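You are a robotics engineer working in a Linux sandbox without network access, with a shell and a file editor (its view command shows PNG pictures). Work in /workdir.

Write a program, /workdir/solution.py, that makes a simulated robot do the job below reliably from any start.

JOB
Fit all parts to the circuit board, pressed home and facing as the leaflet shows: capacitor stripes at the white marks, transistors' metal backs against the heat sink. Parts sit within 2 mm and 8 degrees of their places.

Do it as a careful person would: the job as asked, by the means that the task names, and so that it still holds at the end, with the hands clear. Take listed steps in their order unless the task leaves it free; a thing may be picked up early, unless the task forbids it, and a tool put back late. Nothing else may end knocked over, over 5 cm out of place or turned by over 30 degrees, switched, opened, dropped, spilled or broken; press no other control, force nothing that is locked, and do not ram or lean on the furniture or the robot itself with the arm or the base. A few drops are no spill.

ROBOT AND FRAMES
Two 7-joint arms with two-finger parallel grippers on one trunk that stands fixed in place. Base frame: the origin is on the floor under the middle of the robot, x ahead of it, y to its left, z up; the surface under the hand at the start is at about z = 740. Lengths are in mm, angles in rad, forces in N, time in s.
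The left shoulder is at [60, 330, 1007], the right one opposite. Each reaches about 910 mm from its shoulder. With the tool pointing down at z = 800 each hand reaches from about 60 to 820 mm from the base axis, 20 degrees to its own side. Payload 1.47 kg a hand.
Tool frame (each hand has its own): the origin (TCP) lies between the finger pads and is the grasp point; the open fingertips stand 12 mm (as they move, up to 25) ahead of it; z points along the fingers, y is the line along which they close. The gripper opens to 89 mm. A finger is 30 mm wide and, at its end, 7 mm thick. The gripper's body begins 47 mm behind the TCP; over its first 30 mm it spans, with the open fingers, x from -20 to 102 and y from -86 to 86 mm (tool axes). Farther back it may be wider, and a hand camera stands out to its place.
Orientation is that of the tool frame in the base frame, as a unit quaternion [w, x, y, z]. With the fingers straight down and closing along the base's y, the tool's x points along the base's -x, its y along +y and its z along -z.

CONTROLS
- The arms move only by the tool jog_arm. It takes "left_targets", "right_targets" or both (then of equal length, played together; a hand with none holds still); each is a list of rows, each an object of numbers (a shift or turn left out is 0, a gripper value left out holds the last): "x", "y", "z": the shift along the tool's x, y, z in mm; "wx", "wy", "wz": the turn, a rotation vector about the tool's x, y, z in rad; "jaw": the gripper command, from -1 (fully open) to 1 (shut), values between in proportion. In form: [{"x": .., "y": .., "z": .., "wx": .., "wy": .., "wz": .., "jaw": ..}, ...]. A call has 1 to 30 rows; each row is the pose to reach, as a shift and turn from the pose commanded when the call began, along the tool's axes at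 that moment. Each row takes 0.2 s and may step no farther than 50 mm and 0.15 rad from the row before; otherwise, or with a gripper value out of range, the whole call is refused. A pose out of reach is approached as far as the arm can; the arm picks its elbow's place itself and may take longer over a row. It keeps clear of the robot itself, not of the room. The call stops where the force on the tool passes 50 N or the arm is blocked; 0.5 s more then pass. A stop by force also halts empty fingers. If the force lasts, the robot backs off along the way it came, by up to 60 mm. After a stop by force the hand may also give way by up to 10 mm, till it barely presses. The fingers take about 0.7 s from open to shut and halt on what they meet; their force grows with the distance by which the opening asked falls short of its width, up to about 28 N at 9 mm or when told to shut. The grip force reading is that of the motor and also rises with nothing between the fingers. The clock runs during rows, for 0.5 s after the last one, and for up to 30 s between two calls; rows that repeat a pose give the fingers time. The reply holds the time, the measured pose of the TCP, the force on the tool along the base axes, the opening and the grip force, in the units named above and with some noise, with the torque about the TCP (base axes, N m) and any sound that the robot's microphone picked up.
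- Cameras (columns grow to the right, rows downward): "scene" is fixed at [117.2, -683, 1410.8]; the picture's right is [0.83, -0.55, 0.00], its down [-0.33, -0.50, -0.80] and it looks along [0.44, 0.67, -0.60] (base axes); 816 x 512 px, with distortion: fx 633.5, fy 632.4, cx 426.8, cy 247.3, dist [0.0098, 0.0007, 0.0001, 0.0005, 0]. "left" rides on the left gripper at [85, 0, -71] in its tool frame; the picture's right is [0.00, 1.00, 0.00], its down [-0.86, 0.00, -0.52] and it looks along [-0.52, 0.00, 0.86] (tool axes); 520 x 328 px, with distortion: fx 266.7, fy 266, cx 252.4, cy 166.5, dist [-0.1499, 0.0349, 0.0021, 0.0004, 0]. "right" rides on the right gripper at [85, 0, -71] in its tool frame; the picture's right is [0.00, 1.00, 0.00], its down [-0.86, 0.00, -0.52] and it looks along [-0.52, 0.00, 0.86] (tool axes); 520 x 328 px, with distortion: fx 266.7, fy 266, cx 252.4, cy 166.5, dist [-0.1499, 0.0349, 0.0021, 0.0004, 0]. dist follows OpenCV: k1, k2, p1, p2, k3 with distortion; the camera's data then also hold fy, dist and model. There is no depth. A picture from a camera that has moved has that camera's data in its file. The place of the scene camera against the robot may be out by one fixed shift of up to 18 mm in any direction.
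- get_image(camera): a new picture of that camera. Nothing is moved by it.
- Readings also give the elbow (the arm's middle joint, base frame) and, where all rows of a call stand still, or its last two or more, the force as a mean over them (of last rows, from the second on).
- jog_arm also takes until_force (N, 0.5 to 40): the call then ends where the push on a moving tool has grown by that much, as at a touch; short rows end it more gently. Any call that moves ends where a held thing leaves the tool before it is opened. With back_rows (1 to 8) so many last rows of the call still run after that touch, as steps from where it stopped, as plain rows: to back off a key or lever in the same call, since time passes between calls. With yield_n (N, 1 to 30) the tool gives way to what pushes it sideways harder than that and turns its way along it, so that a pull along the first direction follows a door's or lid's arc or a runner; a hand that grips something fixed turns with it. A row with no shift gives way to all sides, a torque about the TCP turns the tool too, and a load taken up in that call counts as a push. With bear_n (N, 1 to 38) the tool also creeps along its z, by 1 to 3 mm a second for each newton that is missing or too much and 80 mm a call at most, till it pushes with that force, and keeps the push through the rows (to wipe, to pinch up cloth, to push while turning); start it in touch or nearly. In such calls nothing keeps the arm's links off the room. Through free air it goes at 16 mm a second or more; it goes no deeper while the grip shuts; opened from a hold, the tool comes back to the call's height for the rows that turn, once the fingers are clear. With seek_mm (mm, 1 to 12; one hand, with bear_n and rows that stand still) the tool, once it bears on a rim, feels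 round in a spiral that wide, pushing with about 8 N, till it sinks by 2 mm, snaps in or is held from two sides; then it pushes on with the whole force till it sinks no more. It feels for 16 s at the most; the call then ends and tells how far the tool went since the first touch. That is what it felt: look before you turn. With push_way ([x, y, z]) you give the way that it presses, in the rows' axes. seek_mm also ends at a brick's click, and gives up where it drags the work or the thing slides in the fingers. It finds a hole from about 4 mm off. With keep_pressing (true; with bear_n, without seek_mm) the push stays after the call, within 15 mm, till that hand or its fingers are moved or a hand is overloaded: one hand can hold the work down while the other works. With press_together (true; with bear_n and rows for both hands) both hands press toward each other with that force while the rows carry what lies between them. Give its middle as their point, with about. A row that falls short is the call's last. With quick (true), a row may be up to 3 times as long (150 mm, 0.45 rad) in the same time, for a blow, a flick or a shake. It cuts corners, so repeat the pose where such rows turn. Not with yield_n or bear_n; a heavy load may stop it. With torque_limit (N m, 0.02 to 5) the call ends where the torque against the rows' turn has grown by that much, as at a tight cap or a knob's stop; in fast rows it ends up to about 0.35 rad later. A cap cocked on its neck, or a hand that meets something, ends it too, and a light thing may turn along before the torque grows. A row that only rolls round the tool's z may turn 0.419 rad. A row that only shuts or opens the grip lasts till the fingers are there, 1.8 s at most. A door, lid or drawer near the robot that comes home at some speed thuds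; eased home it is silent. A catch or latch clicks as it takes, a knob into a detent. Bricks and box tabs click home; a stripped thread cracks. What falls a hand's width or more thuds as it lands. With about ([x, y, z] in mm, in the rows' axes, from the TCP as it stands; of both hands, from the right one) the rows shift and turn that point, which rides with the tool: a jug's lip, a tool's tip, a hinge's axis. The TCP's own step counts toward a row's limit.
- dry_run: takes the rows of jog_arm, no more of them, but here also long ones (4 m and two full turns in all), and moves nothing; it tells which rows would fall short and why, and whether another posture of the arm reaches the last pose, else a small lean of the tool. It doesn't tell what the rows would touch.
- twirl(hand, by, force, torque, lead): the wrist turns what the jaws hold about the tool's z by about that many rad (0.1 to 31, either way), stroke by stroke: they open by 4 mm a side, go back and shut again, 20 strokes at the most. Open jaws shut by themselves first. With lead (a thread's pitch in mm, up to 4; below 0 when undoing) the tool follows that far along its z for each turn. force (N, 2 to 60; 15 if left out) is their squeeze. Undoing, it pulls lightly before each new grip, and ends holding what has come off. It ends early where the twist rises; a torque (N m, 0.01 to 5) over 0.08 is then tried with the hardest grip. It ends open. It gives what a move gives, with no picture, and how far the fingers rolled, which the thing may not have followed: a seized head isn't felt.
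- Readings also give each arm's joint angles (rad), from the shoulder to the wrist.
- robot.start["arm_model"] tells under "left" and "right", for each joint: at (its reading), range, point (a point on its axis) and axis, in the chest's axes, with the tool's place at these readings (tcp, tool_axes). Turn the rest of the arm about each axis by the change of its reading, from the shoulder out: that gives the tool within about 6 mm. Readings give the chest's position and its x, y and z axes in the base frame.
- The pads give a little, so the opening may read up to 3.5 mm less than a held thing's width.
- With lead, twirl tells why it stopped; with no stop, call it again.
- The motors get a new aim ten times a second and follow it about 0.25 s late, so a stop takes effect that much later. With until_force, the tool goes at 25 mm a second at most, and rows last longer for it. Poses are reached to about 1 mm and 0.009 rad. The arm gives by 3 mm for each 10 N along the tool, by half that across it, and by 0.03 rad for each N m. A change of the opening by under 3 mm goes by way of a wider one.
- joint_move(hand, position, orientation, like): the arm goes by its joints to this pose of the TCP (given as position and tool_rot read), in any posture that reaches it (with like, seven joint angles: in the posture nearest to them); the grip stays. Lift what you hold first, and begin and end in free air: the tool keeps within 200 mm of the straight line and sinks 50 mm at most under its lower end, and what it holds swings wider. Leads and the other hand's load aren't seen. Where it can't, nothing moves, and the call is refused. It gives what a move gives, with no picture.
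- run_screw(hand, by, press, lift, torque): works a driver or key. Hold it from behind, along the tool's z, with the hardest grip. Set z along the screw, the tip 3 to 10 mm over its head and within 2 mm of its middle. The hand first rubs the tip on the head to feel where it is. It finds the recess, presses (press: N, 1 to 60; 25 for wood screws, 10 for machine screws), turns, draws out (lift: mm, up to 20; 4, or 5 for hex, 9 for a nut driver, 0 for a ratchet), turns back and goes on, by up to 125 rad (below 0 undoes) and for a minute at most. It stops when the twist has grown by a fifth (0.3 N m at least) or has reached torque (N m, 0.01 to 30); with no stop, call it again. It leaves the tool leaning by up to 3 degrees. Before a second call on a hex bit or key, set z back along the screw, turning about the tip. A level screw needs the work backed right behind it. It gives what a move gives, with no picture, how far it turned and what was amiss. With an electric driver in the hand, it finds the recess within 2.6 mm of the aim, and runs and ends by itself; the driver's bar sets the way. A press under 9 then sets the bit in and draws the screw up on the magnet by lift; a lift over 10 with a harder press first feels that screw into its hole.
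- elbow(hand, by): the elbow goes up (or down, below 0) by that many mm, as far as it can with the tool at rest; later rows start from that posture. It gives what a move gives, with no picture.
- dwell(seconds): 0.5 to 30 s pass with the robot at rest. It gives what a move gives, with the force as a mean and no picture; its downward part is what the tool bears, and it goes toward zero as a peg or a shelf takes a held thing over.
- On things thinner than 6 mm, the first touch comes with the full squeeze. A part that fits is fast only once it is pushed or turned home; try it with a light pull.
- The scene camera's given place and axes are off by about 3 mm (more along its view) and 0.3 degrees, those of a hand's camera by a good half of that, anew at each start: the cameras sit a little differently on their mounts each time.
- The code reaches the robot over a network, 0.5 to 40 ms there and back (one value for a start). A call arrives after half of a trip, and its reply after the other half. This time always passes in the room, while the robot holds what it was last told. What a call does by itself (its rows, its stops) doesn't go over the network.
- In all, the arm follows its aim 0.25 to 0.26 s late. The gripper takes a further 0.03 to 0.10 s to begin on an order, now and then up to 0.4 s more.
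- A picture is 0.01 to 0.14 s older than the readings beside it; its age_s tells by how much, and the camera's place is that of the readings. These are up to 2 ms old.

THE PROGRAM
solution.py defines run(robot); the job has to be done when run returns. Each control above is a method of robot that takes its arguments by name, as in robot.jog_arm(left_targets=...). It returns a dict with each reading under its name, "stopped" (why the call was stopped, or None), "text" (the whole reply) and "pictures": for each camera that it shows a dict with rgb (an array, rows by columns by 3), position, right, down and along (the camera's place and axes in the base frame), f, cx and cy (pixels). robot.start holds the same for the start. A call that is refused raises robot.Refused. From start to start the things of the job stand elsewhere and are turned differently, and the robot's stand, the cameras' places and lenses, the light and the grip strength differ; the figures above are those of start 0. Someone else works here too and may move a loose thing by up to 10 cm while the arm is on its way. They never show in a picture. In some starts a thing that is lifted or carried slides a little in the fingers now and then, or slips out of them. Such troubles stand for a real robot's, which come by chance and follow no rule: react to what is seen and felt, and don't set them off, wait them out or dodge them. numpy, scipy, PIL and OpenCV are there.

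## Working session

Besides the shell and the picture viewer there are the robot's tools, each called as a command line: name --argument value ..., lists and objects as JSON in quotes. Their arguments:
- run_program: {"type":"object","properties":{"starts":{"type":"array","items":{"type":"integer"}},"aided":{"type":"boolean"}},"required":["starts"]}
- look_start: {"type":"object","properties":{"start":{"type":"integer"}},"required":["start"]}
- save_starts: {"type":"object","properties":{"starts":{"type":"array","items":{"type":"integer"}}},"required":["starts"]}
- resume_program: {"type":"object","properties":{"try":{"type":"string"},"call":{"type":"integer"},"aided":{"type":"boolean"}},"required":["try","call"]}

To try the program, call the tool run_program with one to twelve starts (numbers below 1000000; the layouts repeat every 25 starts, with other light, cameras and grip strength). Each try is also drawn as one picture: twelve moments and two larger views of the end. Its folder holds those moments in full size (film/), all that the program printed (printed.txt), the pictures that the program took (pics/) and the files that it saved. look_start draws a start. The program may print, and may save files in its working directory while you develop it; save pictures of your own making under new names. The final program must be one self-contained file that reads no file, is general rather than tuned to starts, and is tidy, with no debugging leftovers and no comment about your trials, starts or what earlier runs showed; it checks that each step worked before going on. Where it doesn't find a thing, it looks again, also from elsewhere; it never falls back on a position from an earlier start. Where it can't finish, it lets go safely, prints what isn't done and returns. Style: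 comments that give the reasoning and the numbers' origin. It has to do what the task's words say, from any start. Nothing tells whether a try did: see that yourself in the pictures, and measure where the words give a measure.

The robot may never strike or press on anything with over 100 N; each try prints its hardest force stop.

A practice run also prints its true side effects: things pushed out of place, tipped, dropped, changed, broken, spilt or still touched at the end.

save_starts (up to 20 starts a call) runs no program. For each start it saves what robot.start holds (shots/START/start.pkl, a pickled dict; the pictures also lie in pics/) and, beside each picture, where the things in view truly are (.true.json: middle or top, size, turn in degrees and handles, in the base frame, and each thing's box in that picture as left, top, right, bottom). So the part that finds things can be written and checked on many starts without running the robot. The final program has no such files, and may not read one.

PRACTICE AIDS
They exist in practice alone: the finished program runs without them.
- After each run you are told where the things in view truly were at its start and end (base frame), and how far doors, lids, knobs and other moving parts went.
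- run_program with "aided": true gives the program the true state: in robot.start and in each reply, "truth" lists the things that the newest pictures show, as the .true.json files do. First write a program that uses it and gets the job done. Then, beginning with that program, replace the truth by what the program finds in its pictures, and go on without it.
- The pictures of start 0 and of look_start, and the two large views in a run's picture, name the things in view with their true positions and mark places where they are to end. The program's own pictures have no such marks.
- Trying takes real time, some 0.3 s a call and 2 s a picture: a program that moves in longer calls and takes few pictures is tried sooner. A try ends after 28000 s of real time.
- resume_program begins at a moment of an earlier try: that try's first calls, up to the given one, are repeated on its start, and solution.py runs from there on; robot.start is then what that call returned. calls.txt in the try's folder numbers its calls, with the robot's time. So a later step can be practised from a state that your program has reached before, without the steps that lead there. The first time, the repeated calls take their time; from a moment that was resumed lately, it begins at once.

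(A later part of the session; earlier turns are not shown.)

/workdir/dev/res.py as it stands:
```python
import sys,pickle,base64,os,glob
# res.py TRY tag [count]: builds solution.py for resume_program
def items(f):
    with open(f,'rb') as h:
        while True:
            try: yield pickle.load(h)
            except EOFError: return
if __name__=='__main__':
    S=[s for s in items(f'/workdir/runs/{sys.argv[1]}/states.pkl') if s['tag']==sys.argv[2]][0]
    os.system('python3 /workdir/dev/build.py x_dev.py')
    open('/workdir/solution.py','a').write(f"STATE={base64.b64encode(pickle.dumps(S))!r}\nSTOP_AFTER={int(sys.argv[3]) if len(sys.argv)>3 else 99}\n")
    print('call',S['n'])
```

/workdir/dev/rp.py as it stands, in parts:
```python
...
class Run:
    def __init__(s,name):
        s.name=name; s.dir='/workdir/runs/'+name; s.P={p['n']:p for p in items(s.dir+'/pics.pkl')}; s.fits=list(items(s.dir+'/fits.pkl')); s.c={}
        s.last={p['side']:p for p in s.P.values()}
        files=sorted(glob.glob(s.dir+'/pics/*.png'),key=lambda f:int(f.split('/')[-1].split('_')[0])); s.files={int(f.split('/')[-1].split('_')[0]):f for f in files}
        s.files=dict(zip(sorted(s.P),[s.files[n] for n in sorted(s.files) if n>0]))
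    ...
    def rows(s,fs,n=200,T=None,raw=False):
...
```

View /workdir/runs/033_start206/film.png

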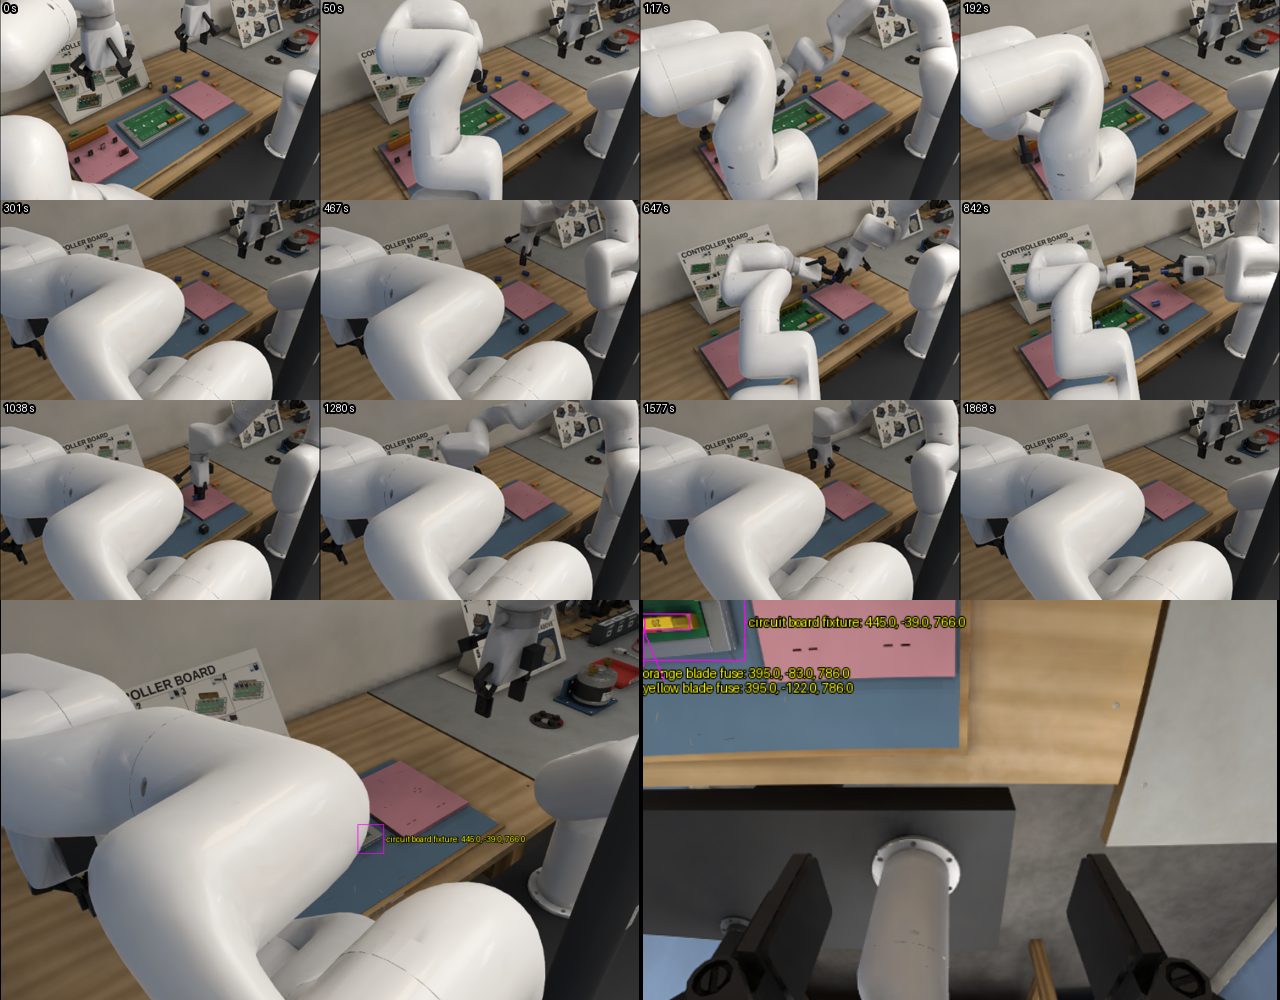

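```bash
cd /workdir; ls runs/033_start206/pics | tail -24; tail -30 runs/033_start206/calls.txt | cut -c1-220; cat dev/fin.py | head -40
```

```text
943_left.json
943_left.png
945_left.json
945_left.png
947_left.json
947_left.png
951_left.json
951_left.png
959_left.json
959_left.png
961_right.json
961_right.png
963_right.json
963_right.png
966_right.json
966_right.png
979_right.json
979_right.png
983_left.json
983_left.png
985_left.json
985_left.png
987_left.json
987_left.png
1097 1812.1 s joint_move
1098 1812.1 s get_image
1099 1814.6 s joint_move
1100 1817.0 s joint_move
1101 1818.7 s joint_move
1102 1820.6 s joint_move
1103 1823.0 s jog_arm
1104 1823.9 s jog_arm
1105 1825.6 s jog_arm
1106 1828.5 s jog_arm
1107 1830.6 s jog_arm
1108 1832.2 s jog_arm
1109 1835.3 s jog_arm
1110 1836.2 s joint_move
1111 1837.1 s jog_arm
1112 1839.6 s jog_arm
1113 1841.5 s jog_arm
1114 1843.2 s jog_arm
1115 1844.9 s jog_arm
1116 1846.2 s jog_arm
1117 1848.2 s joint_move
1118 1850.7 s joint_move
1119 1850.7 s get_image
1120 1853.8 s joint_move
1121 1855.5 s joint_move
1122 1855.5 s get_image
1123 1859.3 s joint_move
1124 1863.1 s joint_move
1125 1863.1 s get_image
1126 1867.8 s joint_move
# fin.py TRY : the last true pose of each part that is near its home, against that home
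import sys,glob,numpy as np
sys.path.insert(0,'/workdir/dev')
from res import items
from lib import *
NAMES={'power transistor':'transistor','heat sink':'heat sink','capacitor':'capacitor','relay':'relay','choke coil':'choke','screw terminal':'terminal','yellow blade fuse':'yellow fuse','orange blade fuse':'orange fuse','logic card':'logic card'}
K={k.name:k for k in kinds_in_order()}
for d in sorted(glob.glob(f'/workdir/runs/{sys.argv[1]}_start*'),key=lambda s:int(s.split('start')[1])):
    last={}; F=None
    for p in items(d+'/pics.pkl'):
        fx=[t for t in p['truth'] if 'fixt' in t['name']]
        if not fx: continue
        F=pose(turn(rad(fx[0]['yaw']+90)*Z),np.array(fx[0]['centre'])+[0,0,4])
        for t in p['truth']:
            if t['name'] not in NAMES: continue
            k=K[NAMES[t['name']]]; c=(k.corners.max(0)+k.corners.min(0))/2
            for i,h in enumerate(k.homes):
                e=apply(inv(F),t['centre'])-apply(h,c)
                if norm(e)<9: last[k.name,i]=(e,(t['yaw']-fx[0]['yaw']+180)%360-180,t['tilt'])
    s=''
    for k in K.values():
        for i in range(len(k.homes)):
            if (k.name,i) not in last: s+=f' {k.name[:2]}{i+1}:--'; continue
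            e,y,t=last[k.name,i]
            if len(k.ways)>1: y=(y+90)%180-90
            s+=f" {k.name[:2]}{i+1}:{norm(e):.1f}/{np.hypot(y,t):.0f}"+(f"!{e.round(1)}y{y:.0f}" if norm(e)>2 or np.hypot(y,t)>5 else '')
    print(d.split('start')[1],None if F is None else F[:2,3],s.replace('. ',' '))
```

```bash
cd /workdir; cat src/m8*.py
```

```text
# ---------------------------------------------------------------- handling a part

TOUCH = 8.0  # N: a move that should meet nothing ends at this push
HELD_BACK = 4.0  # N: well over the weight of the heaviest part and the readings' noise
PUSHES = (11, 18, 25, 32)  # N: parts snap home at 10 to 25; a push that starts far from its force overshoots


def widest_spare(T, width, boxes, choices):
    """The widest of these openings (a side) that leaves the hand at T a gap of 1 mm; else the last."""
    room = [gaps(hands(T[None], np.array([width]), spare), boxes, 1)[0] for spare in choices]
    return next((spare for spare, gap in zip(choices, room) if gap >= 1), choices[-1])


def still_there(arm, part, boxes):
    """Whether the hand that is about to take a part sees it where it was; someone may have moved it."""
    view = View(arm.photograph(), part.middle, part.kind.radius + 10, boxes)
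    fit = Fit(part.kind, part.pose, [view])
    return fit.colour > -0.8 or fit.outline > 0.35


def close_on(arm, T, width):
    """Takes the open fingers along their length to T and shuts them on something so wide."""
    opened = arm.width
    try:
        for goal, step in ((T @ shift(-22 * Z), 12), (T, 5)):
            if arm.slide(goal, step, until_force=TOUCH) and norm((arm.tool - T)[:3, 3]) > 2.5:
                raise Setback("the fingers met something on their way")
        arm.set_width(0)
        if not max(0.6, width - 7) < arm.width < width + 4:
            raise Setback("the fingers did not close on it as they should")
    except Setback:
        let_go(arm, (opened - arm.width) / 2)
        raise


def let_go(arm, spare):
    """Opens the fingers by spare a side and draws them back along their length."""
    arm.set_width(arm.width + GIVE + 2 * spare)
    if arm.held:
        arm.held.pose, arm.held = arm.tool @ arm.grip, None
    arm.slide(arm.tool @ shift(-60 * Z), 12, until_force=2 * TOUCH)


def rock(arm, pivots, turns):
    """Turns the held part about one of these pivots, by its rotation vector or as far as the hand has room."""
    width, around = arm.width, arm.cell.things()[len(GROUND):]
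    steps = shift(pivots) @ pose(turn(np.multiply.outer([0.35, 0.7, 1], turns))) @ shift(-pivots) @ arm.tool
    room = gaps(placed(steps.reshape(-1, 4, 4), hand_boxes(width)), around).reshape(3, -1)
    best = np.argmax(room[-1] - 100 * np.isinf(arm.solve(steps[-1])[1]))
    for goal, gap in zip(steps[:, best], room[:, best]):
        if gap > -4 and arm.width < width + 6:  # fingers that are prised farther apart have lost their hold
            arm.slide(goal, 1)


def lift(arm):
    """Draws the held part straight up out of whatever it is in; False if it is held back."""
    T = arm.tool
    for _ in range(2):
        stopped = arm.nudge(15 * Z, step=5, until_force=float(np.clip(TOUCH - arm.pull, 2, TOUCH)))
        if arm.pull > HELD_BACK:  # a pull of 9 N tips the fixture, so it may be hanging on the part
            arm.slide(T, 3)
            return False
        if stopped:
            return False
    return True


def wiggle(arm):
    """Rocks a part that is wedged in the board about its foot, under a steady pull: it creeps out by 2 mm a call."""
    T = arm.tool
    rows = [{"y": 4 * s, "wx": 0.12 * s} for s in np.sin(np.arange(1, 31) * np.pi / 3).tolist()]
    for _ in range(8):
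        if (arm.tool - T)[2, 3] < 20:
            arm.jog(rows, bear_n=7, push_way=arm.tool[2, :3].tolist())
    if arm.pull < HELD_BACK:
        arm.cell.follow_board([arm.photograph()])
    else:
        arm.slide(T, 3, until_force=TOUCH)


def pull_free(arm):
    """Lifts the part just taken, and works it loose if it sticks."""
    cell, part, T = arm.cell, arm.held, arm.tool
    foot, axis = part.pose[:3, 3], part.pose[:3, 2]
    if lift(arm):
        return
    if cell.jammed(part):
        # Rocking it over its rim by 0.7 rad, and back 10 mm higher, levers its pins out of the foam.
        # The fingers can only rock it the way they close, so the grasp has to be chosen for that.
        sides = unit(T[:3, 1] * (1, 1, 0)) * [[1], [-1]]
        rock(arm, foot + (arm.width / 2 + 2) * sides, 0.7 * np.cross(Z, sides))
        if lift(arm):
            return
        arm.slide(shift(10 * Z) @ T, 0.5, until_force=2 * TOUCH)
    elif part.standing and support(foot) == FOAM_TOP:
        cell.jams.append(part.middle)
    elif part.standing:  # pins that lean in their holes bind till the part is set upright
        rock(arm, np.array([[*foot[:2], support(foot)]]), [np.arccos(min(1, axis[2])) * unit(np.cross(axis, Z))])
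        if lift(arm):
            return
        wiggle(arm)
    if not lift(arm):
        let_go(arm, PICK_SPARE)
        raise Setback("it could not be lifted")


def pick_up(arm, part, grasp):
    cell, others = arm.cell, arm.cell.things(but=part)
    arm.other.park()
    T = part.pose @ grasp.pose
    arm.set_width(grasp.width + 2 * widest_spare(T, grasp.width, others, (7, 5, 3.5, PICK_SPARE)))
    arm.travel(hovering(arm, T))
    if not still_there(arm, part, others):
        raise Setback("it was moved")
    if part.failed_grasps and part.middle[2] < support(part.middle) + 6:
        T = shift(-2.5 * Z) @ T  # heights may be out by so much, and the fingers have then shut just over a flat part
    part.failed_grasps.append(grasp.pose)  # this matters only if it has to be picked up again
    close_on(arm, T, grasp.width)
    arm.take(part, part.pose)
    pull_free(arm)
    if arm.slide(shift(25 * Z) @ hovering(arm, T), 20):
        raise Setback("it could not be lifted")


def showing_poses(holder):
    """How to show the held part to the other hand's camera: a tool pose, two further rolls, that hand's pose.

    The fingers point down and toward the camera, which looks a little into their tips, with the bench behind.
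    """
    viewer, cell, kind = holder.other, holder.cell, holder.held.kind
    middle, obstacles = apply(holder.grip, kind.middle), cell.obstacles()
    places, place_costs = stations(holder, 120)
    axes = compass(rad(RANDOM.uniform(-40, 40, 120) - 90 * holder.sign), -rad(RANDOM.uniform(25, 55, 120)))
    T = pose(facing(axes, Z), places - axes * middle[2])
    q, cost = holder.solve(T)
    # All that the hand and its load sweep as the wrist rolls.
    swept = placed(pose(turn(rad(np.arange(0, 360, 30))[:, None] * Z)), holder.load()).reshape(-1, 4, 4)
    cost += place_costs + np.where(gaps(holder.body(q, T, swept), obstacles) > 22, 0, np.inf)
    R = downward_turns((20, 35, 50, 65), 30)
    views = R @ CAMERA_VIEW
    for i in np.argsort(cost)[:min(30, np.isfinite(cost).sum())]:
        slant = np.arccos(views @ axes[i])
        j = np.flatnonzero(abs(slant - rad(105)) < rad(20))
        V = pose(R[j], places[i] - (135 + kind.radius + norm(middle[:2])) * views[j] - R[j] @ CAMERA)
        p, more = viewer.solve(V)
        holding = holder.body(q[i:i + 1], T[i:i + 1], swept)[0]
        room = gaps(viewer.body(p, V, hand_boxes(OPEN)), np.concatenate([obstacles, holding]))
        plain = np.isin(cast(places[i], views[j], cell.things())[1], (FOAM, MAT))  # thin pins need a plain background
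        more += 3 * abs(slant[j] - rad(105)) + 3 * views[j, 2] - plain + np.where(room > 18, 0, np.inf)
        if np.isfinite(more).any():
            V = V[more.argmin()]
            # The fingers hide the tool's y sides; its own camera sees the x side.
            toward = pose(facing(axes[i], apply(V, CAMERA) - places[i]), T[i, :3, 3])
            rolls = np.array([(20, 140, 215), (35, 155, 230)]) + 55 * (kind.radius > 50)  # the heat sink: broadside
            for poses in toward @ pose(turn(rad(np.r_[rolls, -rolls])[..., None] * Z)):
                joints, awkward = holder.solve(poses)
                if np.isfinite(awkward).all():
                    order = np.argsort(joints[:, 6] * (1 if holder.joints[6] < 0 else -1))
                    return poses[order[0]], joints[order[1:], 6], V
    raise NoWay("there is no room to look at it in the fingers")


def fit_in_hand(kind, grip, lead, width, views, jolted):
    """Fits a part that is between the pads, at about grip, when they are so far apart.

    lead tells how sure the look on the bench was of the way it faces; jolted, whether it has met anything since.
    """
    outer = kind.points[kind.few]

    def doubt(G):
        # Some of it is between the pads, and touches both.
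        x, y, z = np.moveaxis(apply(G, outer), -1, 0)
        between = (abs(x) < PAD_HALF) & (z < tip(width))
        miss = sum(abs(np.where(between, s * y, -15).max(1) - width / 2) for s in (1, -1))
        turned = np.minimum(1, angle(inv(grip) @ G) / 2) ** 2
        # It can't have turned over between them. Here it is half hidden, and metal mirrors the dark hand.
        flipped = G[:, 1, :3] @ grip[1, :3] < -0.3
        surprise = np.clip(lead, 5, SURE) * turned + 3 * lead * flipped
        return 0.03 * np.maximum(miss - 3, 0) + surprise / kind.areas.sum()

    def prior(G):
        # Unless it has swung right round, it keeps its slant to 2 degrees: truer than a small part's edges tell it.
        change = G @ inv(grip)
        slant = 50 * change[0, 2] * (angle(change) < 0.35 and not jolted)
        # Pads that are on flat faces hold them square and in the middle.
        axis, size, bulk, _ = max(kind.holds, key=lambda h: abs(G[1, :3] @ h[0]))
        skew = cross(axis, G[1, :3])
        if norm(skew) > 0.25 or abs(size - width) > 3:
            return np.r_[slant, np.zeros(4)]
        return np.r_[slant, 150 * skew * (1, 1, not kind.round), 4 * apply(G, bulk[:3, 3])[1]]

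    # It may have swung round the closing axis, or been mistaken for one of its lookalikes.
    starts = np.repeat(np.r_[[grip] * len(kind.lookalikes), grip @ kind.lookalikes], 200 // len(kind.lookalikes), 0)
    swings = pose(turn(RANDOM.normal(0, 0.35, (len(starts), 1)) * Y))
    pads = shift((tip(width) - 6) * Z)
    starts = np.r_[jiggle(kind, starts, 2, 0.08), jiggle(kind, pads @ swings @ inv(pads) @ starts, 3, 0.2)]
    return best_fit(kind, starts, views, [grip], doubt, prior)


def align(pictures, tools, width, load):
    """Corrects the place that the other hand's pictures were taken from, by the holder's dark fingers in them.

    Away from the board the two arms' readings disagree by up to 4 mm, more than a pin is thick.
    """
    match, reach = 0, 10
    for picture, T in zip(pictures, tools):
        middle = apply(T, (tip(width) - 15) * Z)
        view = View(picture, middle, 50, [])
        axes, eye = view.camera[:3, :3], view.camera[:3, 3]
        fingers, part = (cast(eye, view.rays().reshape(-1, 3) @ axes.T, placed(T, boxes))[0].reshape(view.depth.shape)
                         for boxes in (hand_boxes(width)[:4], load))
        mask = np.float32(fingers < 1e3)
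        outline = cv2.GaussianBlur(mask, (0, 0), 3) - cv2.GaussianBlur(mask, (0, 0), 1)
        outline *= 1 - cv2.dilate(mask * (part < fingers), np.ones((13, 13), np.uint8))
        match += cv2.matchTemplate(np.minimum(view.rgb.max(2), 160), outline[reach:-reach, reach:-reach], cv2.TM_CCOEFF)
    match *= np.exp(-((np.indices(match.shape) / reach - 1) ** 2).sum(0) / 2)  # small errors are likelier
    offset = axes[:, :2] @ (reach - np.array(cv2.minMaxLoc(match)[3])) * norm(middle - eye) / view.focal
    for picture in pictures:
        picture.reported = shift(picture.arm.base[:3, :3] @ offset) @ picture.reported


def show(holder):
    """Views of the held part: one from the holder's own camera, and three from the other hand's."""
    viewer, kind, things = holder.other, holder.held.kind, holder.cell.things()
    viewer.park()
    T, rolls, V = showing_poses(holder)
    holder.travel(T)
    shots = [(holder.photograph(), holder.tool)]
    viewer.set_width(OPEN)
    viewer.travel(V)
    shots.append((viewer.photograph(), holder.tool))
    for roll in rolls:
        holder.roll_to(roll)
        shots.append((viewer.photograph(), holder.tool))
    viewer.park()
    if kind.radius < 50:  # the heat sink hides too much of the fingers, and is large enough to do without
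        align(*zip(*shots[1:]), holder.width, placed(holder.grip, kind.boxes))
    return [View(picture, apply(T @ holder.grip, kind.middle), 1.3 * kind.radius + 18, things, T,
                 other_arm=picture.arm is viewer) for picture, T in shots]


def insist(action, *arguments):
    """Tries a move that picks its poses at random, till it finds a way."""
    for _ in range(3):
        with contextlib.suppress(NoWay):
            return action(*arguments)
    return action(*arguments)


def inspect(holder):
    """Measures how the part sits in the fingers."""
    views = insist(show, holder)
    part = holder.held
    fit = fit_in_hand(part.kind, holder.grip, part.lead, holder.width + GIVE, views, holder.jolted)
    # A pose that is all but hidden has little against it, but no score. A poor likeness will do if two looks agree.
    if fit.quality > 0.5 and fit.score > 0:
        expected, holder.grip = holder.grip, fit.pose
        if fit.quality > 0.75 or difference(part.kind, fit.pose, expected) < 2.5:
            return
    raise Setback("it can't be made out in the fingers")


def hand_over(giver, grasp, P):
    """Passes the part to the other hand, which takes it by grasp while it is at P."""
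    taker, part = giver.other, giver.held
    giver.travel(P @ inv(giver.grip))
    spare = widest_spare(grasp.pose, grasp.width, placed(inv(giver.grip), hand_boxes(giver.width)), (7, 5, 4))
    taker.set_width(grasp.width + 2 * spare)
    taker.travel(P @ grasp.pose @ shift(-60 * Z))
    P = giver.tool @ giver.grip
    close_on(taker, P @ grasp.pose, grasp.width)
    giver.held = None
    taker.take(part, P)
    let_go(giver, 4)
    giver.park()


def bear_down(arm, force, rows=2, **options):
    """Pushes straight down with so many N; returns what ended the push, or ""."""
    return arm.jog([{}] * rows, bear_n=force, push_way=(-arm.tool[2, :3]).tolist(), **options)["stopped"] or ""


def press_home(arm, goal):
    """Sets the pins over their holes and presses. True if the part is then fast; else it is lifted again."""
    T, kind, cell, socket = goal @ inv(arm.grip), arm.held.kind, arm.cell, goal[2, 3] > 0

    def height():
        return (arm.tool @ arm.grip)[2, 3] - goal[2, 3]

    # The heat sink's place is only 1.4 mm behind the transistors, which may lean: it passes their tops farther back.
    aside = 3 * X * (kind.radius > 50)
    arm.travel(shift(ABOVE * Z + aside) @ T)
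    cell.snapped = False
    # Long moves end up to 1 mm off, so a short one follows.
    for above, step in (((kind.pin_length + 5) * Z + aside, 12), ((kind.pin_length + 2.5) * Z, 4)):
        arm.slide(shift(above) @ T, step, until_force=TOUCH)
    if height() < kind.pin_length + 4:
        # A light touch first: a hard push on pins that miss their holes would lever the part round in the fingers.
        arm.slide(shift(-3 * Z) @ T, 1.5, until_force=3)
        rim = min(height(), kind.pin_length)
        entered = cell.snapped or rim < kind.pin_length - 4
        # Blades that have found a socket's tight slots stop as if on its rim, and a wide spiral would wedge them.
        # A plain push tells the two apart: it sinks them by over 1.5 mm, or not at all.
        if socket and not entered:
            bear_down(arm, 10, 12, yield_n=1.5)
            entered = cell.snapped or rim - height() > 1.2
        for spiral in (1.5, 4) if socket else (4,):
            if not entered:  # pins that merely catch on the board's face also sink, by about 1 mm
                felt = "it sank" in bear_down(arm, 12, seek_mm=spiral)
                entered = cell.snapped or rim - height() > (1.7 if felt else 3)
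        for force in PUSHES if lean(T) < rad(25) else PUSHES[:2]:  # with more, a leaning hand tips the part over
            if entered and not cell.snapped:
                bear_down(arm, force, 8, yield_n=1.5)  # giving way sideways, it neither jams nor drags the fixture
    # A light pull, twice: the first stop may be no more than the push letting up.
    if cell.snapped or all(arm.nudge(8 * Z, step=1.2, until_force=4) for _ in range(2)) or not lift(arm):
        return True
    arm.nudge((ABOVE - height()) * Z, step=5, until_force=TOUCH)
    cell.follow_board([arm.photograph()])
    return False


def touch_down(cell, poses, cost):
    """Sets shut fingertips down at the cheapest of these tool poses, till they touch.

    Each choice is a row of poses that have to be in reach. Returns the arm and the choice, or None for both.
    """
    T = poses[:, 0]
    costs = np.array([cost + sum(arm.solve(P)[1] for P in (shift(ABOVE * Z) @ T, *poses.swapaxes(0, 1))) + arm.parked
                      for arm in cell.arms])
    if np.isfinite(costs).any():
        i, k = np.unravel_index(costs.argmin(), costs.shape)
        arm = cell.arms[i]
        arm.other.park()
        arm.travel(shift(ABOVE * Z) @ T[k])
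        arm.set_width(0)
        too_high = arm.slide(shift(6 * Z) @ T[k], 12, until_force=TOUCH)
        if not too_high and arm.slide(shift(-7 * Z) @ T[k], 1.5, until_force=3):
            return arm, k
        arm.nudge(ABOVE * Z)
    return None, None


def press_on(cell, part):
    """Presses on top of a part that stands in its holes: that levels it and sends it home."""
    top, others = apply(part.pose, part.kind.height * Z), cell.things(but=part)
    # One fingertip, 7 mm thick, goes over the part's middle, so that a thin card doesn't meet the seam.
    T = (pose(downward_turns((0,), 90), top)[:, None] @ shift(np.array([3 * Y, -3 * Y]) - tip(0) * Z)).reshape(-1, 4, 4)
    room = gaps(placed(shift(-3 * Z) @ T, hand_boxes(0)), others, 2)
    arm, _ = touch_down(cell, T[:, None], abs(T[:, 0, 0]) + np.where(room > 1, 0, np.inf))
    if arm:
        for force in PUSHES:
            if force < 20 or not cell.snapped:
                bear_down(arm, force, 6, yield_n=1.5)
        arm.nudge(ABOVE * Z)


def shoves(cell, part, count=6000):
    """Ways to push a part into the open: the shut hand's first and last pose, and their costs."""
    floor, walls = support(part.middle), cell.things(but=part)
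    walls = walls[walls[:, 2, 3] + (abs(walls[:, 2, :3]) * walls[:, 3, :3]).sum(1) > floor + 1]

    def room(boxes, shifts):
        return np.array([gaps(placed(shift(by), boxes), walls, 3) for by in shifts])

    def free_sides(strokes):
        return (room(part.boxes(), strokes + 16 * compass(rad(45) * np.arange(8))[:, None]) > 0).sum(0)

    # Each push goes along its own x. Fingers that pointed ahead would ride up on a flat part.
    frames = pose(turn(rad(45) * RANDOM.integers(8, size=(count, 1)) * Z), part.middle)
    turns = downward_turns((0, 0, 8, 16), 90)
    lengths, aside = RANDOM.uniform(25, 210, count), RANDOM.uniform(-9, 9, count)
    T = frames @ pose(RANDOM.choice(turns[turns[:, 0, 2] < 0.01], count),
                      aside[:, None] * Y - (part.kind.radius + PAD_HALF + 3) * X)
    T[:, 2, 3] = floor + 1.5 + abs(T[:, 2, :2]) @ (PAD_HALF, 6.5)  # the tips' lowest corner is just over the bench
    T, strokes = T @ shift(-tip(0) * Z), lengths[:, None] * frames[:, :3, 0]
    steps = np.linspace(0, 1, 8)[:, None, None] * strokes
    hand_room = np.min([gaps(placed(shift(step) @ T, hand_boxes(0)), walls, 3) for step in steps], 0)
    on_mat = (abs(part.middle + strokes + 30 * X)[:, :2] < (145, 330)).all(1)
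    k = np.flatnonzero(on_mat & (hand_room > 0))
    way, gain = room(part.boxes(), steps[:, k]), free_sides(strokes[k]) - free_sides(np.zeros((1, 3)))
    cost = (4 * lean(T) + abs(aside) / 8 + lengths / 100 - hand_room)[k] - gain
    cost[(gain < 1) | (way.min(0) < np.minimum(0, way[0]) - 3)] = np.inf  # the part may graze things on its way
    return np.stack([T, shift(strokes) @ T], 1)[k], cost


def shove(cell, part):
    """Pushes a part out of a narrow place; False if it can't. Edge-on, the hand fits between fixture and foam."""
    poses, cost = shoves(cell, part)
    best = np.argsort(cost)[:100]
    arm, k = touch_down(cell, poses[best], cost[best])
    if arm:
        first, last = poses[best[k], :, :3, 3]
        arm.nudge(1.5 * Z)
        arm.nudge(last - first, step=6, until_force=TOUCH)
        part.pose = shift(arm.tool[:3, 3] - first) @ part.pose
        arm.nudge(ABOVE * Z)
        cell.forget(part)
    return bool(arm)


def lay_down(arm):
    """Lays the held part down at a free place within easy reach, the hand as upright as its faces allow."""
    cell, kind = arm.cell, arm.held.kind
    up = CUBE_TURNS[(CUBE_TURNS @ inv(arm.grip)[:3, 2])[:, 2].argmin()]
    R = turn(RANDOM.uniform(0, 2 * np.pi, (400, 1)) * Z) @ up
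    places = RANDOM.uniform((-100, -320, 0), (70, 320, 0), (400, 3))
    P = pose(R, places - R @ kind.middle)
    corners = apply(P, kind.corners)
    floor = support(corners, RIMS).max(1)
    P[:, 2, 3] += floor - corners[..., 2].min(1)
    T = P @ inv(arm.grip)
    T[:, 2, 3] += np.maximum(0, 2 - gaps(placed(T, hand_boxes(arm.width + 12)), BENCH))
    others = cell.things(but=arm.held)[len(GROUND):]
    cost = (np.maximum(arm.solve(T)[1], arm.solve(hovering(arm, T))[1]) + (floor - support(corners).min(1)) / 2
            - gaps(placed(T, arm.load()), others, 45) / 8 + (floor != FOAM_TOP))
    T = T[cost.argmin()]
    arm.other.park()
    arm.travel(shift(ABOVE * Z) @ T)
    arm.slide(shift(-3 * Z) @ T, 8, until_force=3)
    let_go(arm, 5)


def fit_part(plan, part):
    """Brings one part home, by as many handovers as it takes."""
    pick = plan.best_pick(part)
    # Either a poor grasp or a shove may fail time after time, so they take turns by chance.
    cramped = not pick or pick[1].cost > 16 and RANDOM.random() < 0.5
    if cramped and shove(plan.cell, part) or not pick:
        raise Setback("no hand can get at it")
    arm, grasp = pick
    pick_up(arm, part, grasp)
    misses = 0  # with each press that fails, another grasp becomes more worth a handover
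    for _ in range(8):
        arm = plan.cell.holder()
        try:
            inspect(arm)
            held = grasp_list([(inv(arm.grip), arm.width + GIVE, 1.5 * misses)])
            costs = plan.fitting_costs(arm, held, least=0)[:, 0]
            passing = plan.handover(arm, held) if costs.min() > 3 else None
            if passing and passing[0].cost < costs.min():
                hand_over(arm, *passing)
                misses = 0
            elif np.isinf(costs.min()) or misses == 4:
                break
            elif press_home(arm, plan.home @ part.kind.ways[costs.argmin()]):
                let_go(arm, widest_spare(arm.tool, arm.width + GIVE, plan.hard, (4, 2.5, RELEASE_SPARE)))
                return
            else:
                misses += 1
        except Setback:
            if not plan.cell.holder():
                raise
    raise Setback("it can't be brought home as it is held")


def check_fitted(cell, part, home):
    """Looks whether the part stands at its home, facing the right way. Only two looks that both deny it count."""
    kind, middle, others = part.kind, apply(home, part.kind.middle), cell.things(but=part)
    for _ in range(2):
        part.pose = home
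        pictures = cell.close_pictures(middle, kind.radius)
        cell.follow_board(pictures)
        best = locate(kind, middle, pictures, others, seeds=[home])
        if best:
            there = Fit(kind, *refine(kind, home, best.views, (3, 2, 2)))
            elsewhere = difference(kind, best.pose, home) > 6 or norm(apply(best.pose, kind.middle) - middle) > 3
            beaten = elsewhere and best.quality > 1 and best.score > there.score + SURE / 2
            if there.quality > 0.6 and abs(apply(there.pose, kind.middle) - middle).max() < 2.5 and not beaten:
                return
            part.pose = best.pose
    raise Setback("it does not sit in its place as it should")


def recover(cell):
    """After a setback nothing stays in the fingers."""
    arm = cell.holder()
    with contextlib.suppress(Setback):
        if arm:
            insist(lay_down, arm)
    with contextlib.suppress(Setback):
        if cell.holder():  # straight down, then
            arm.nudge(-300 * Z, until_force=3)
            let_go(arm, 5)


def fill(cell, kind, home):
    """Fits a part of this kind to its home; returns why it couldn't be done, or None."""
    plan, reason, cell.snapped = Plan(cell, kind, home), None, False
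    for _ in range(12):
        part = None
        try:
            part = cell.next_part(kind)
            if not part:
                return "it was not found"
            # It may have left the fingers with its pins in the holes, and need no more than a push.
            proud = np.clip(part.pose[2, 3] - home[2, 3], 0, kind.pin_length - 2)
            in_holes = difference(kind, shift(-proud * Z) @ part.pose, home) < 5
            if in_holes:
                press_on(cell, part)
            if not (in_holes and cell.snapped):
                fit_part(plan, part)
                if cell.snapped and not kind.on_legs:  # the holes have play enough for a part to snap in askew
                    part.pose = home
                    press_on(cell, part)
            if not cell.snapped:
                raise Setback("it did not snap home")
            check_fitted(cell, part, home)
            part.pose = part.home = home
            return None
        except Setback as setback:
            reason = str(setback)
        recover(cell)
        if part in cell.parts:
            part.setbacks += 1
            if part.setbacks == 4:  # it may be no such part at all
                cell.give_up(part)
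    return reason


def run(robot):
    cell = Cell(robot)
    try:
        cell.survey()
    except Setback as setback:
        print(f"Nothing was fitted: {setback}.")
        return

    def left_over(places):
        return [(kind, home, reason) for kind, home, *_ in places if (reason := fill(cell, kind, home))]

    # What can't be done in its turn gets another before the next step's parts are in the way, and a last at the end.
    todo = []
    for kind in cell.kinds:
        todo += left_over(left_over((kind, home) for home in kind.homes))
    todo = left_over(todo)
    for arm in cell.arms:
        with contextlib.suppress(Setback):
            arm.park()
    for kind, home, reason in todo:
        print(f"Not fitted: the {kind.name} at {home[:2, 3]} mm from the board's middle; {reason}.")
```

```bash
cd /workdir; cat > dev/lastpics.py <<'E'
# lastpics.py out.png n dir... : the last n hand pictures of each try, side by side
import sys,glob,os,cv2,numpy as np
out,n=sys.argv[1],int(sys.argv[2]); rows=[]
for d in sys.argv[3:]:
    f=sorted([p for p in glob.glob(d+'/pics/*.png') if 'scene' not in p],key=lambda p:int(os.path.basename(p).split('_')[0]))[-n:]
    ims=[cv2.putText(cv2.imread(p),d.split('_')[-1]+' '+os.path.basename(p),(5,15),0,0.5,(0,255,255),1) for p in f]
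    rows.append(np.hstack(ims))
cv2.imwrite(out,np.vstack(rows))
E
python3 dev/lastpics.py /tmp/o.png 3 runs/033_start206; python3 - <<'E'
import cv2,numpy as np
im=cv2.imread('/tmp/o.png'); w=im.shape[1]//3
a=[cv2.resize(im[:,i*w:(i+1)*w],None,fx=1.6,fy=1.6,interpolation=cv2.INTER_CUBIC) for i in range(3)]
cv2.imwrite('/tmp/o.png',np.vstack([np.hstack(a[:2]),np.hstack([a[2],a[2]*0])]))
E
```

```text
(no output)
```

View /tmp/o.png

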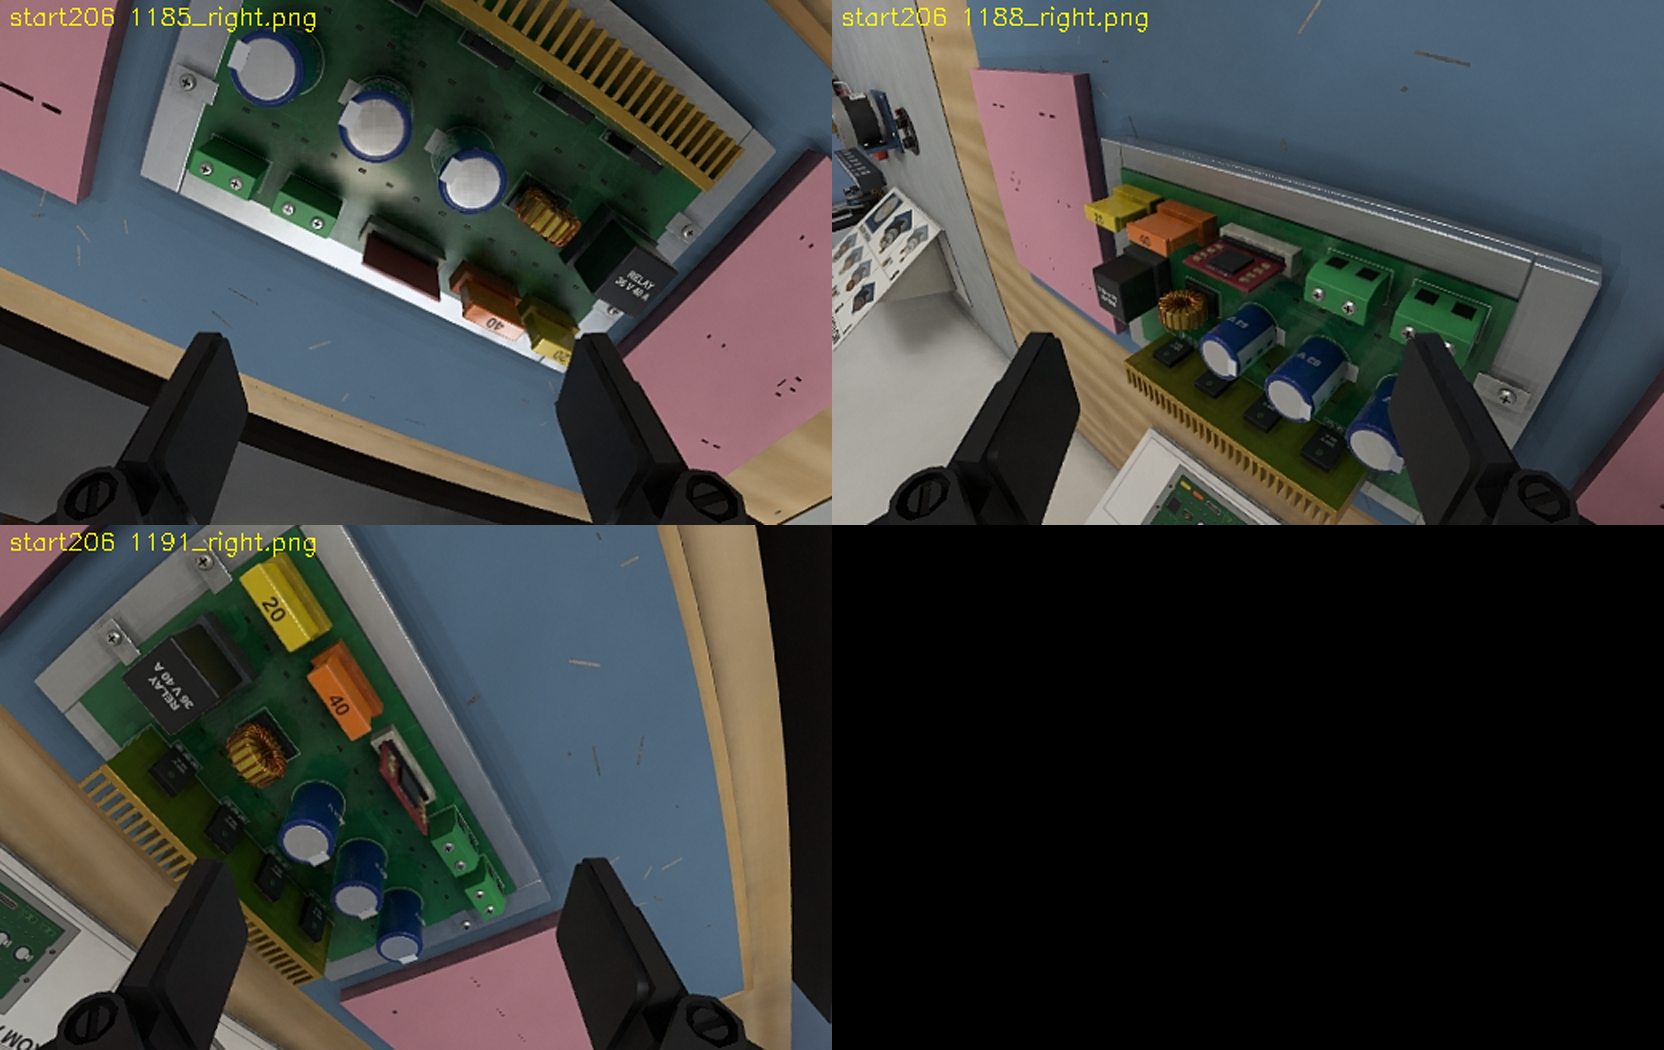

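```bash
cd /workdir; python3 dev/lastpics.py /tmp/o.png 3 runs/033_start20[0-4]; python3 dev/lastpics.py /tmp/o2.png 3 runs/033_start20[5789]; for s in 200 201 202 203 204 205 206 207 208 209; do echo "== $s $(awk '{print $4}' runs/033_start$s/calls.txt | sort | uniq -c | tr '\n' ' ')"; done; awk 'NF>4' runs/033_start20*/calls.txt | head; cat runs/033_start206/pics/1191_right.json
```

```text
== 200     238 get_image     356 jog_arm     398 joint_move 
== 201     240 get_image     352 jog_arm     389 joint_move 
== 202     289 get_image     391 jog_arm     472 joint_move 
== 203     234 get_image     346 jog_arm     383 joint_move 
== 204     252 get_image     362 jog_arm     420 joint_move 
== 205     286 get_image     400 jog_arm     471 joint_move 
== 206     281 get_image     380 jog_arm     465 joint_move 
== 207     240 get_image     362 jog_arm     405 joint_move 
== 208     222 get_image     328 jog_arm     377 joint_move 
== 209     236 get_image     342 jog_arm     390 joint_move 
{"position": [350.6, -116.5, 947.5], "right": [-0.8664, 0.4992, -0.0006], "down": [0.4281, 0.7435, 0.5139], "along": [0.257, 0.445, -0.8579], "f": 266.7, "cx": 252.4, "cy": 166.5, "fy": 266.0, "dist": [-0.1499, 0.0349, 0.0021, 0.0004, 0], "model": "radial", "age_s": 0.051}
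```

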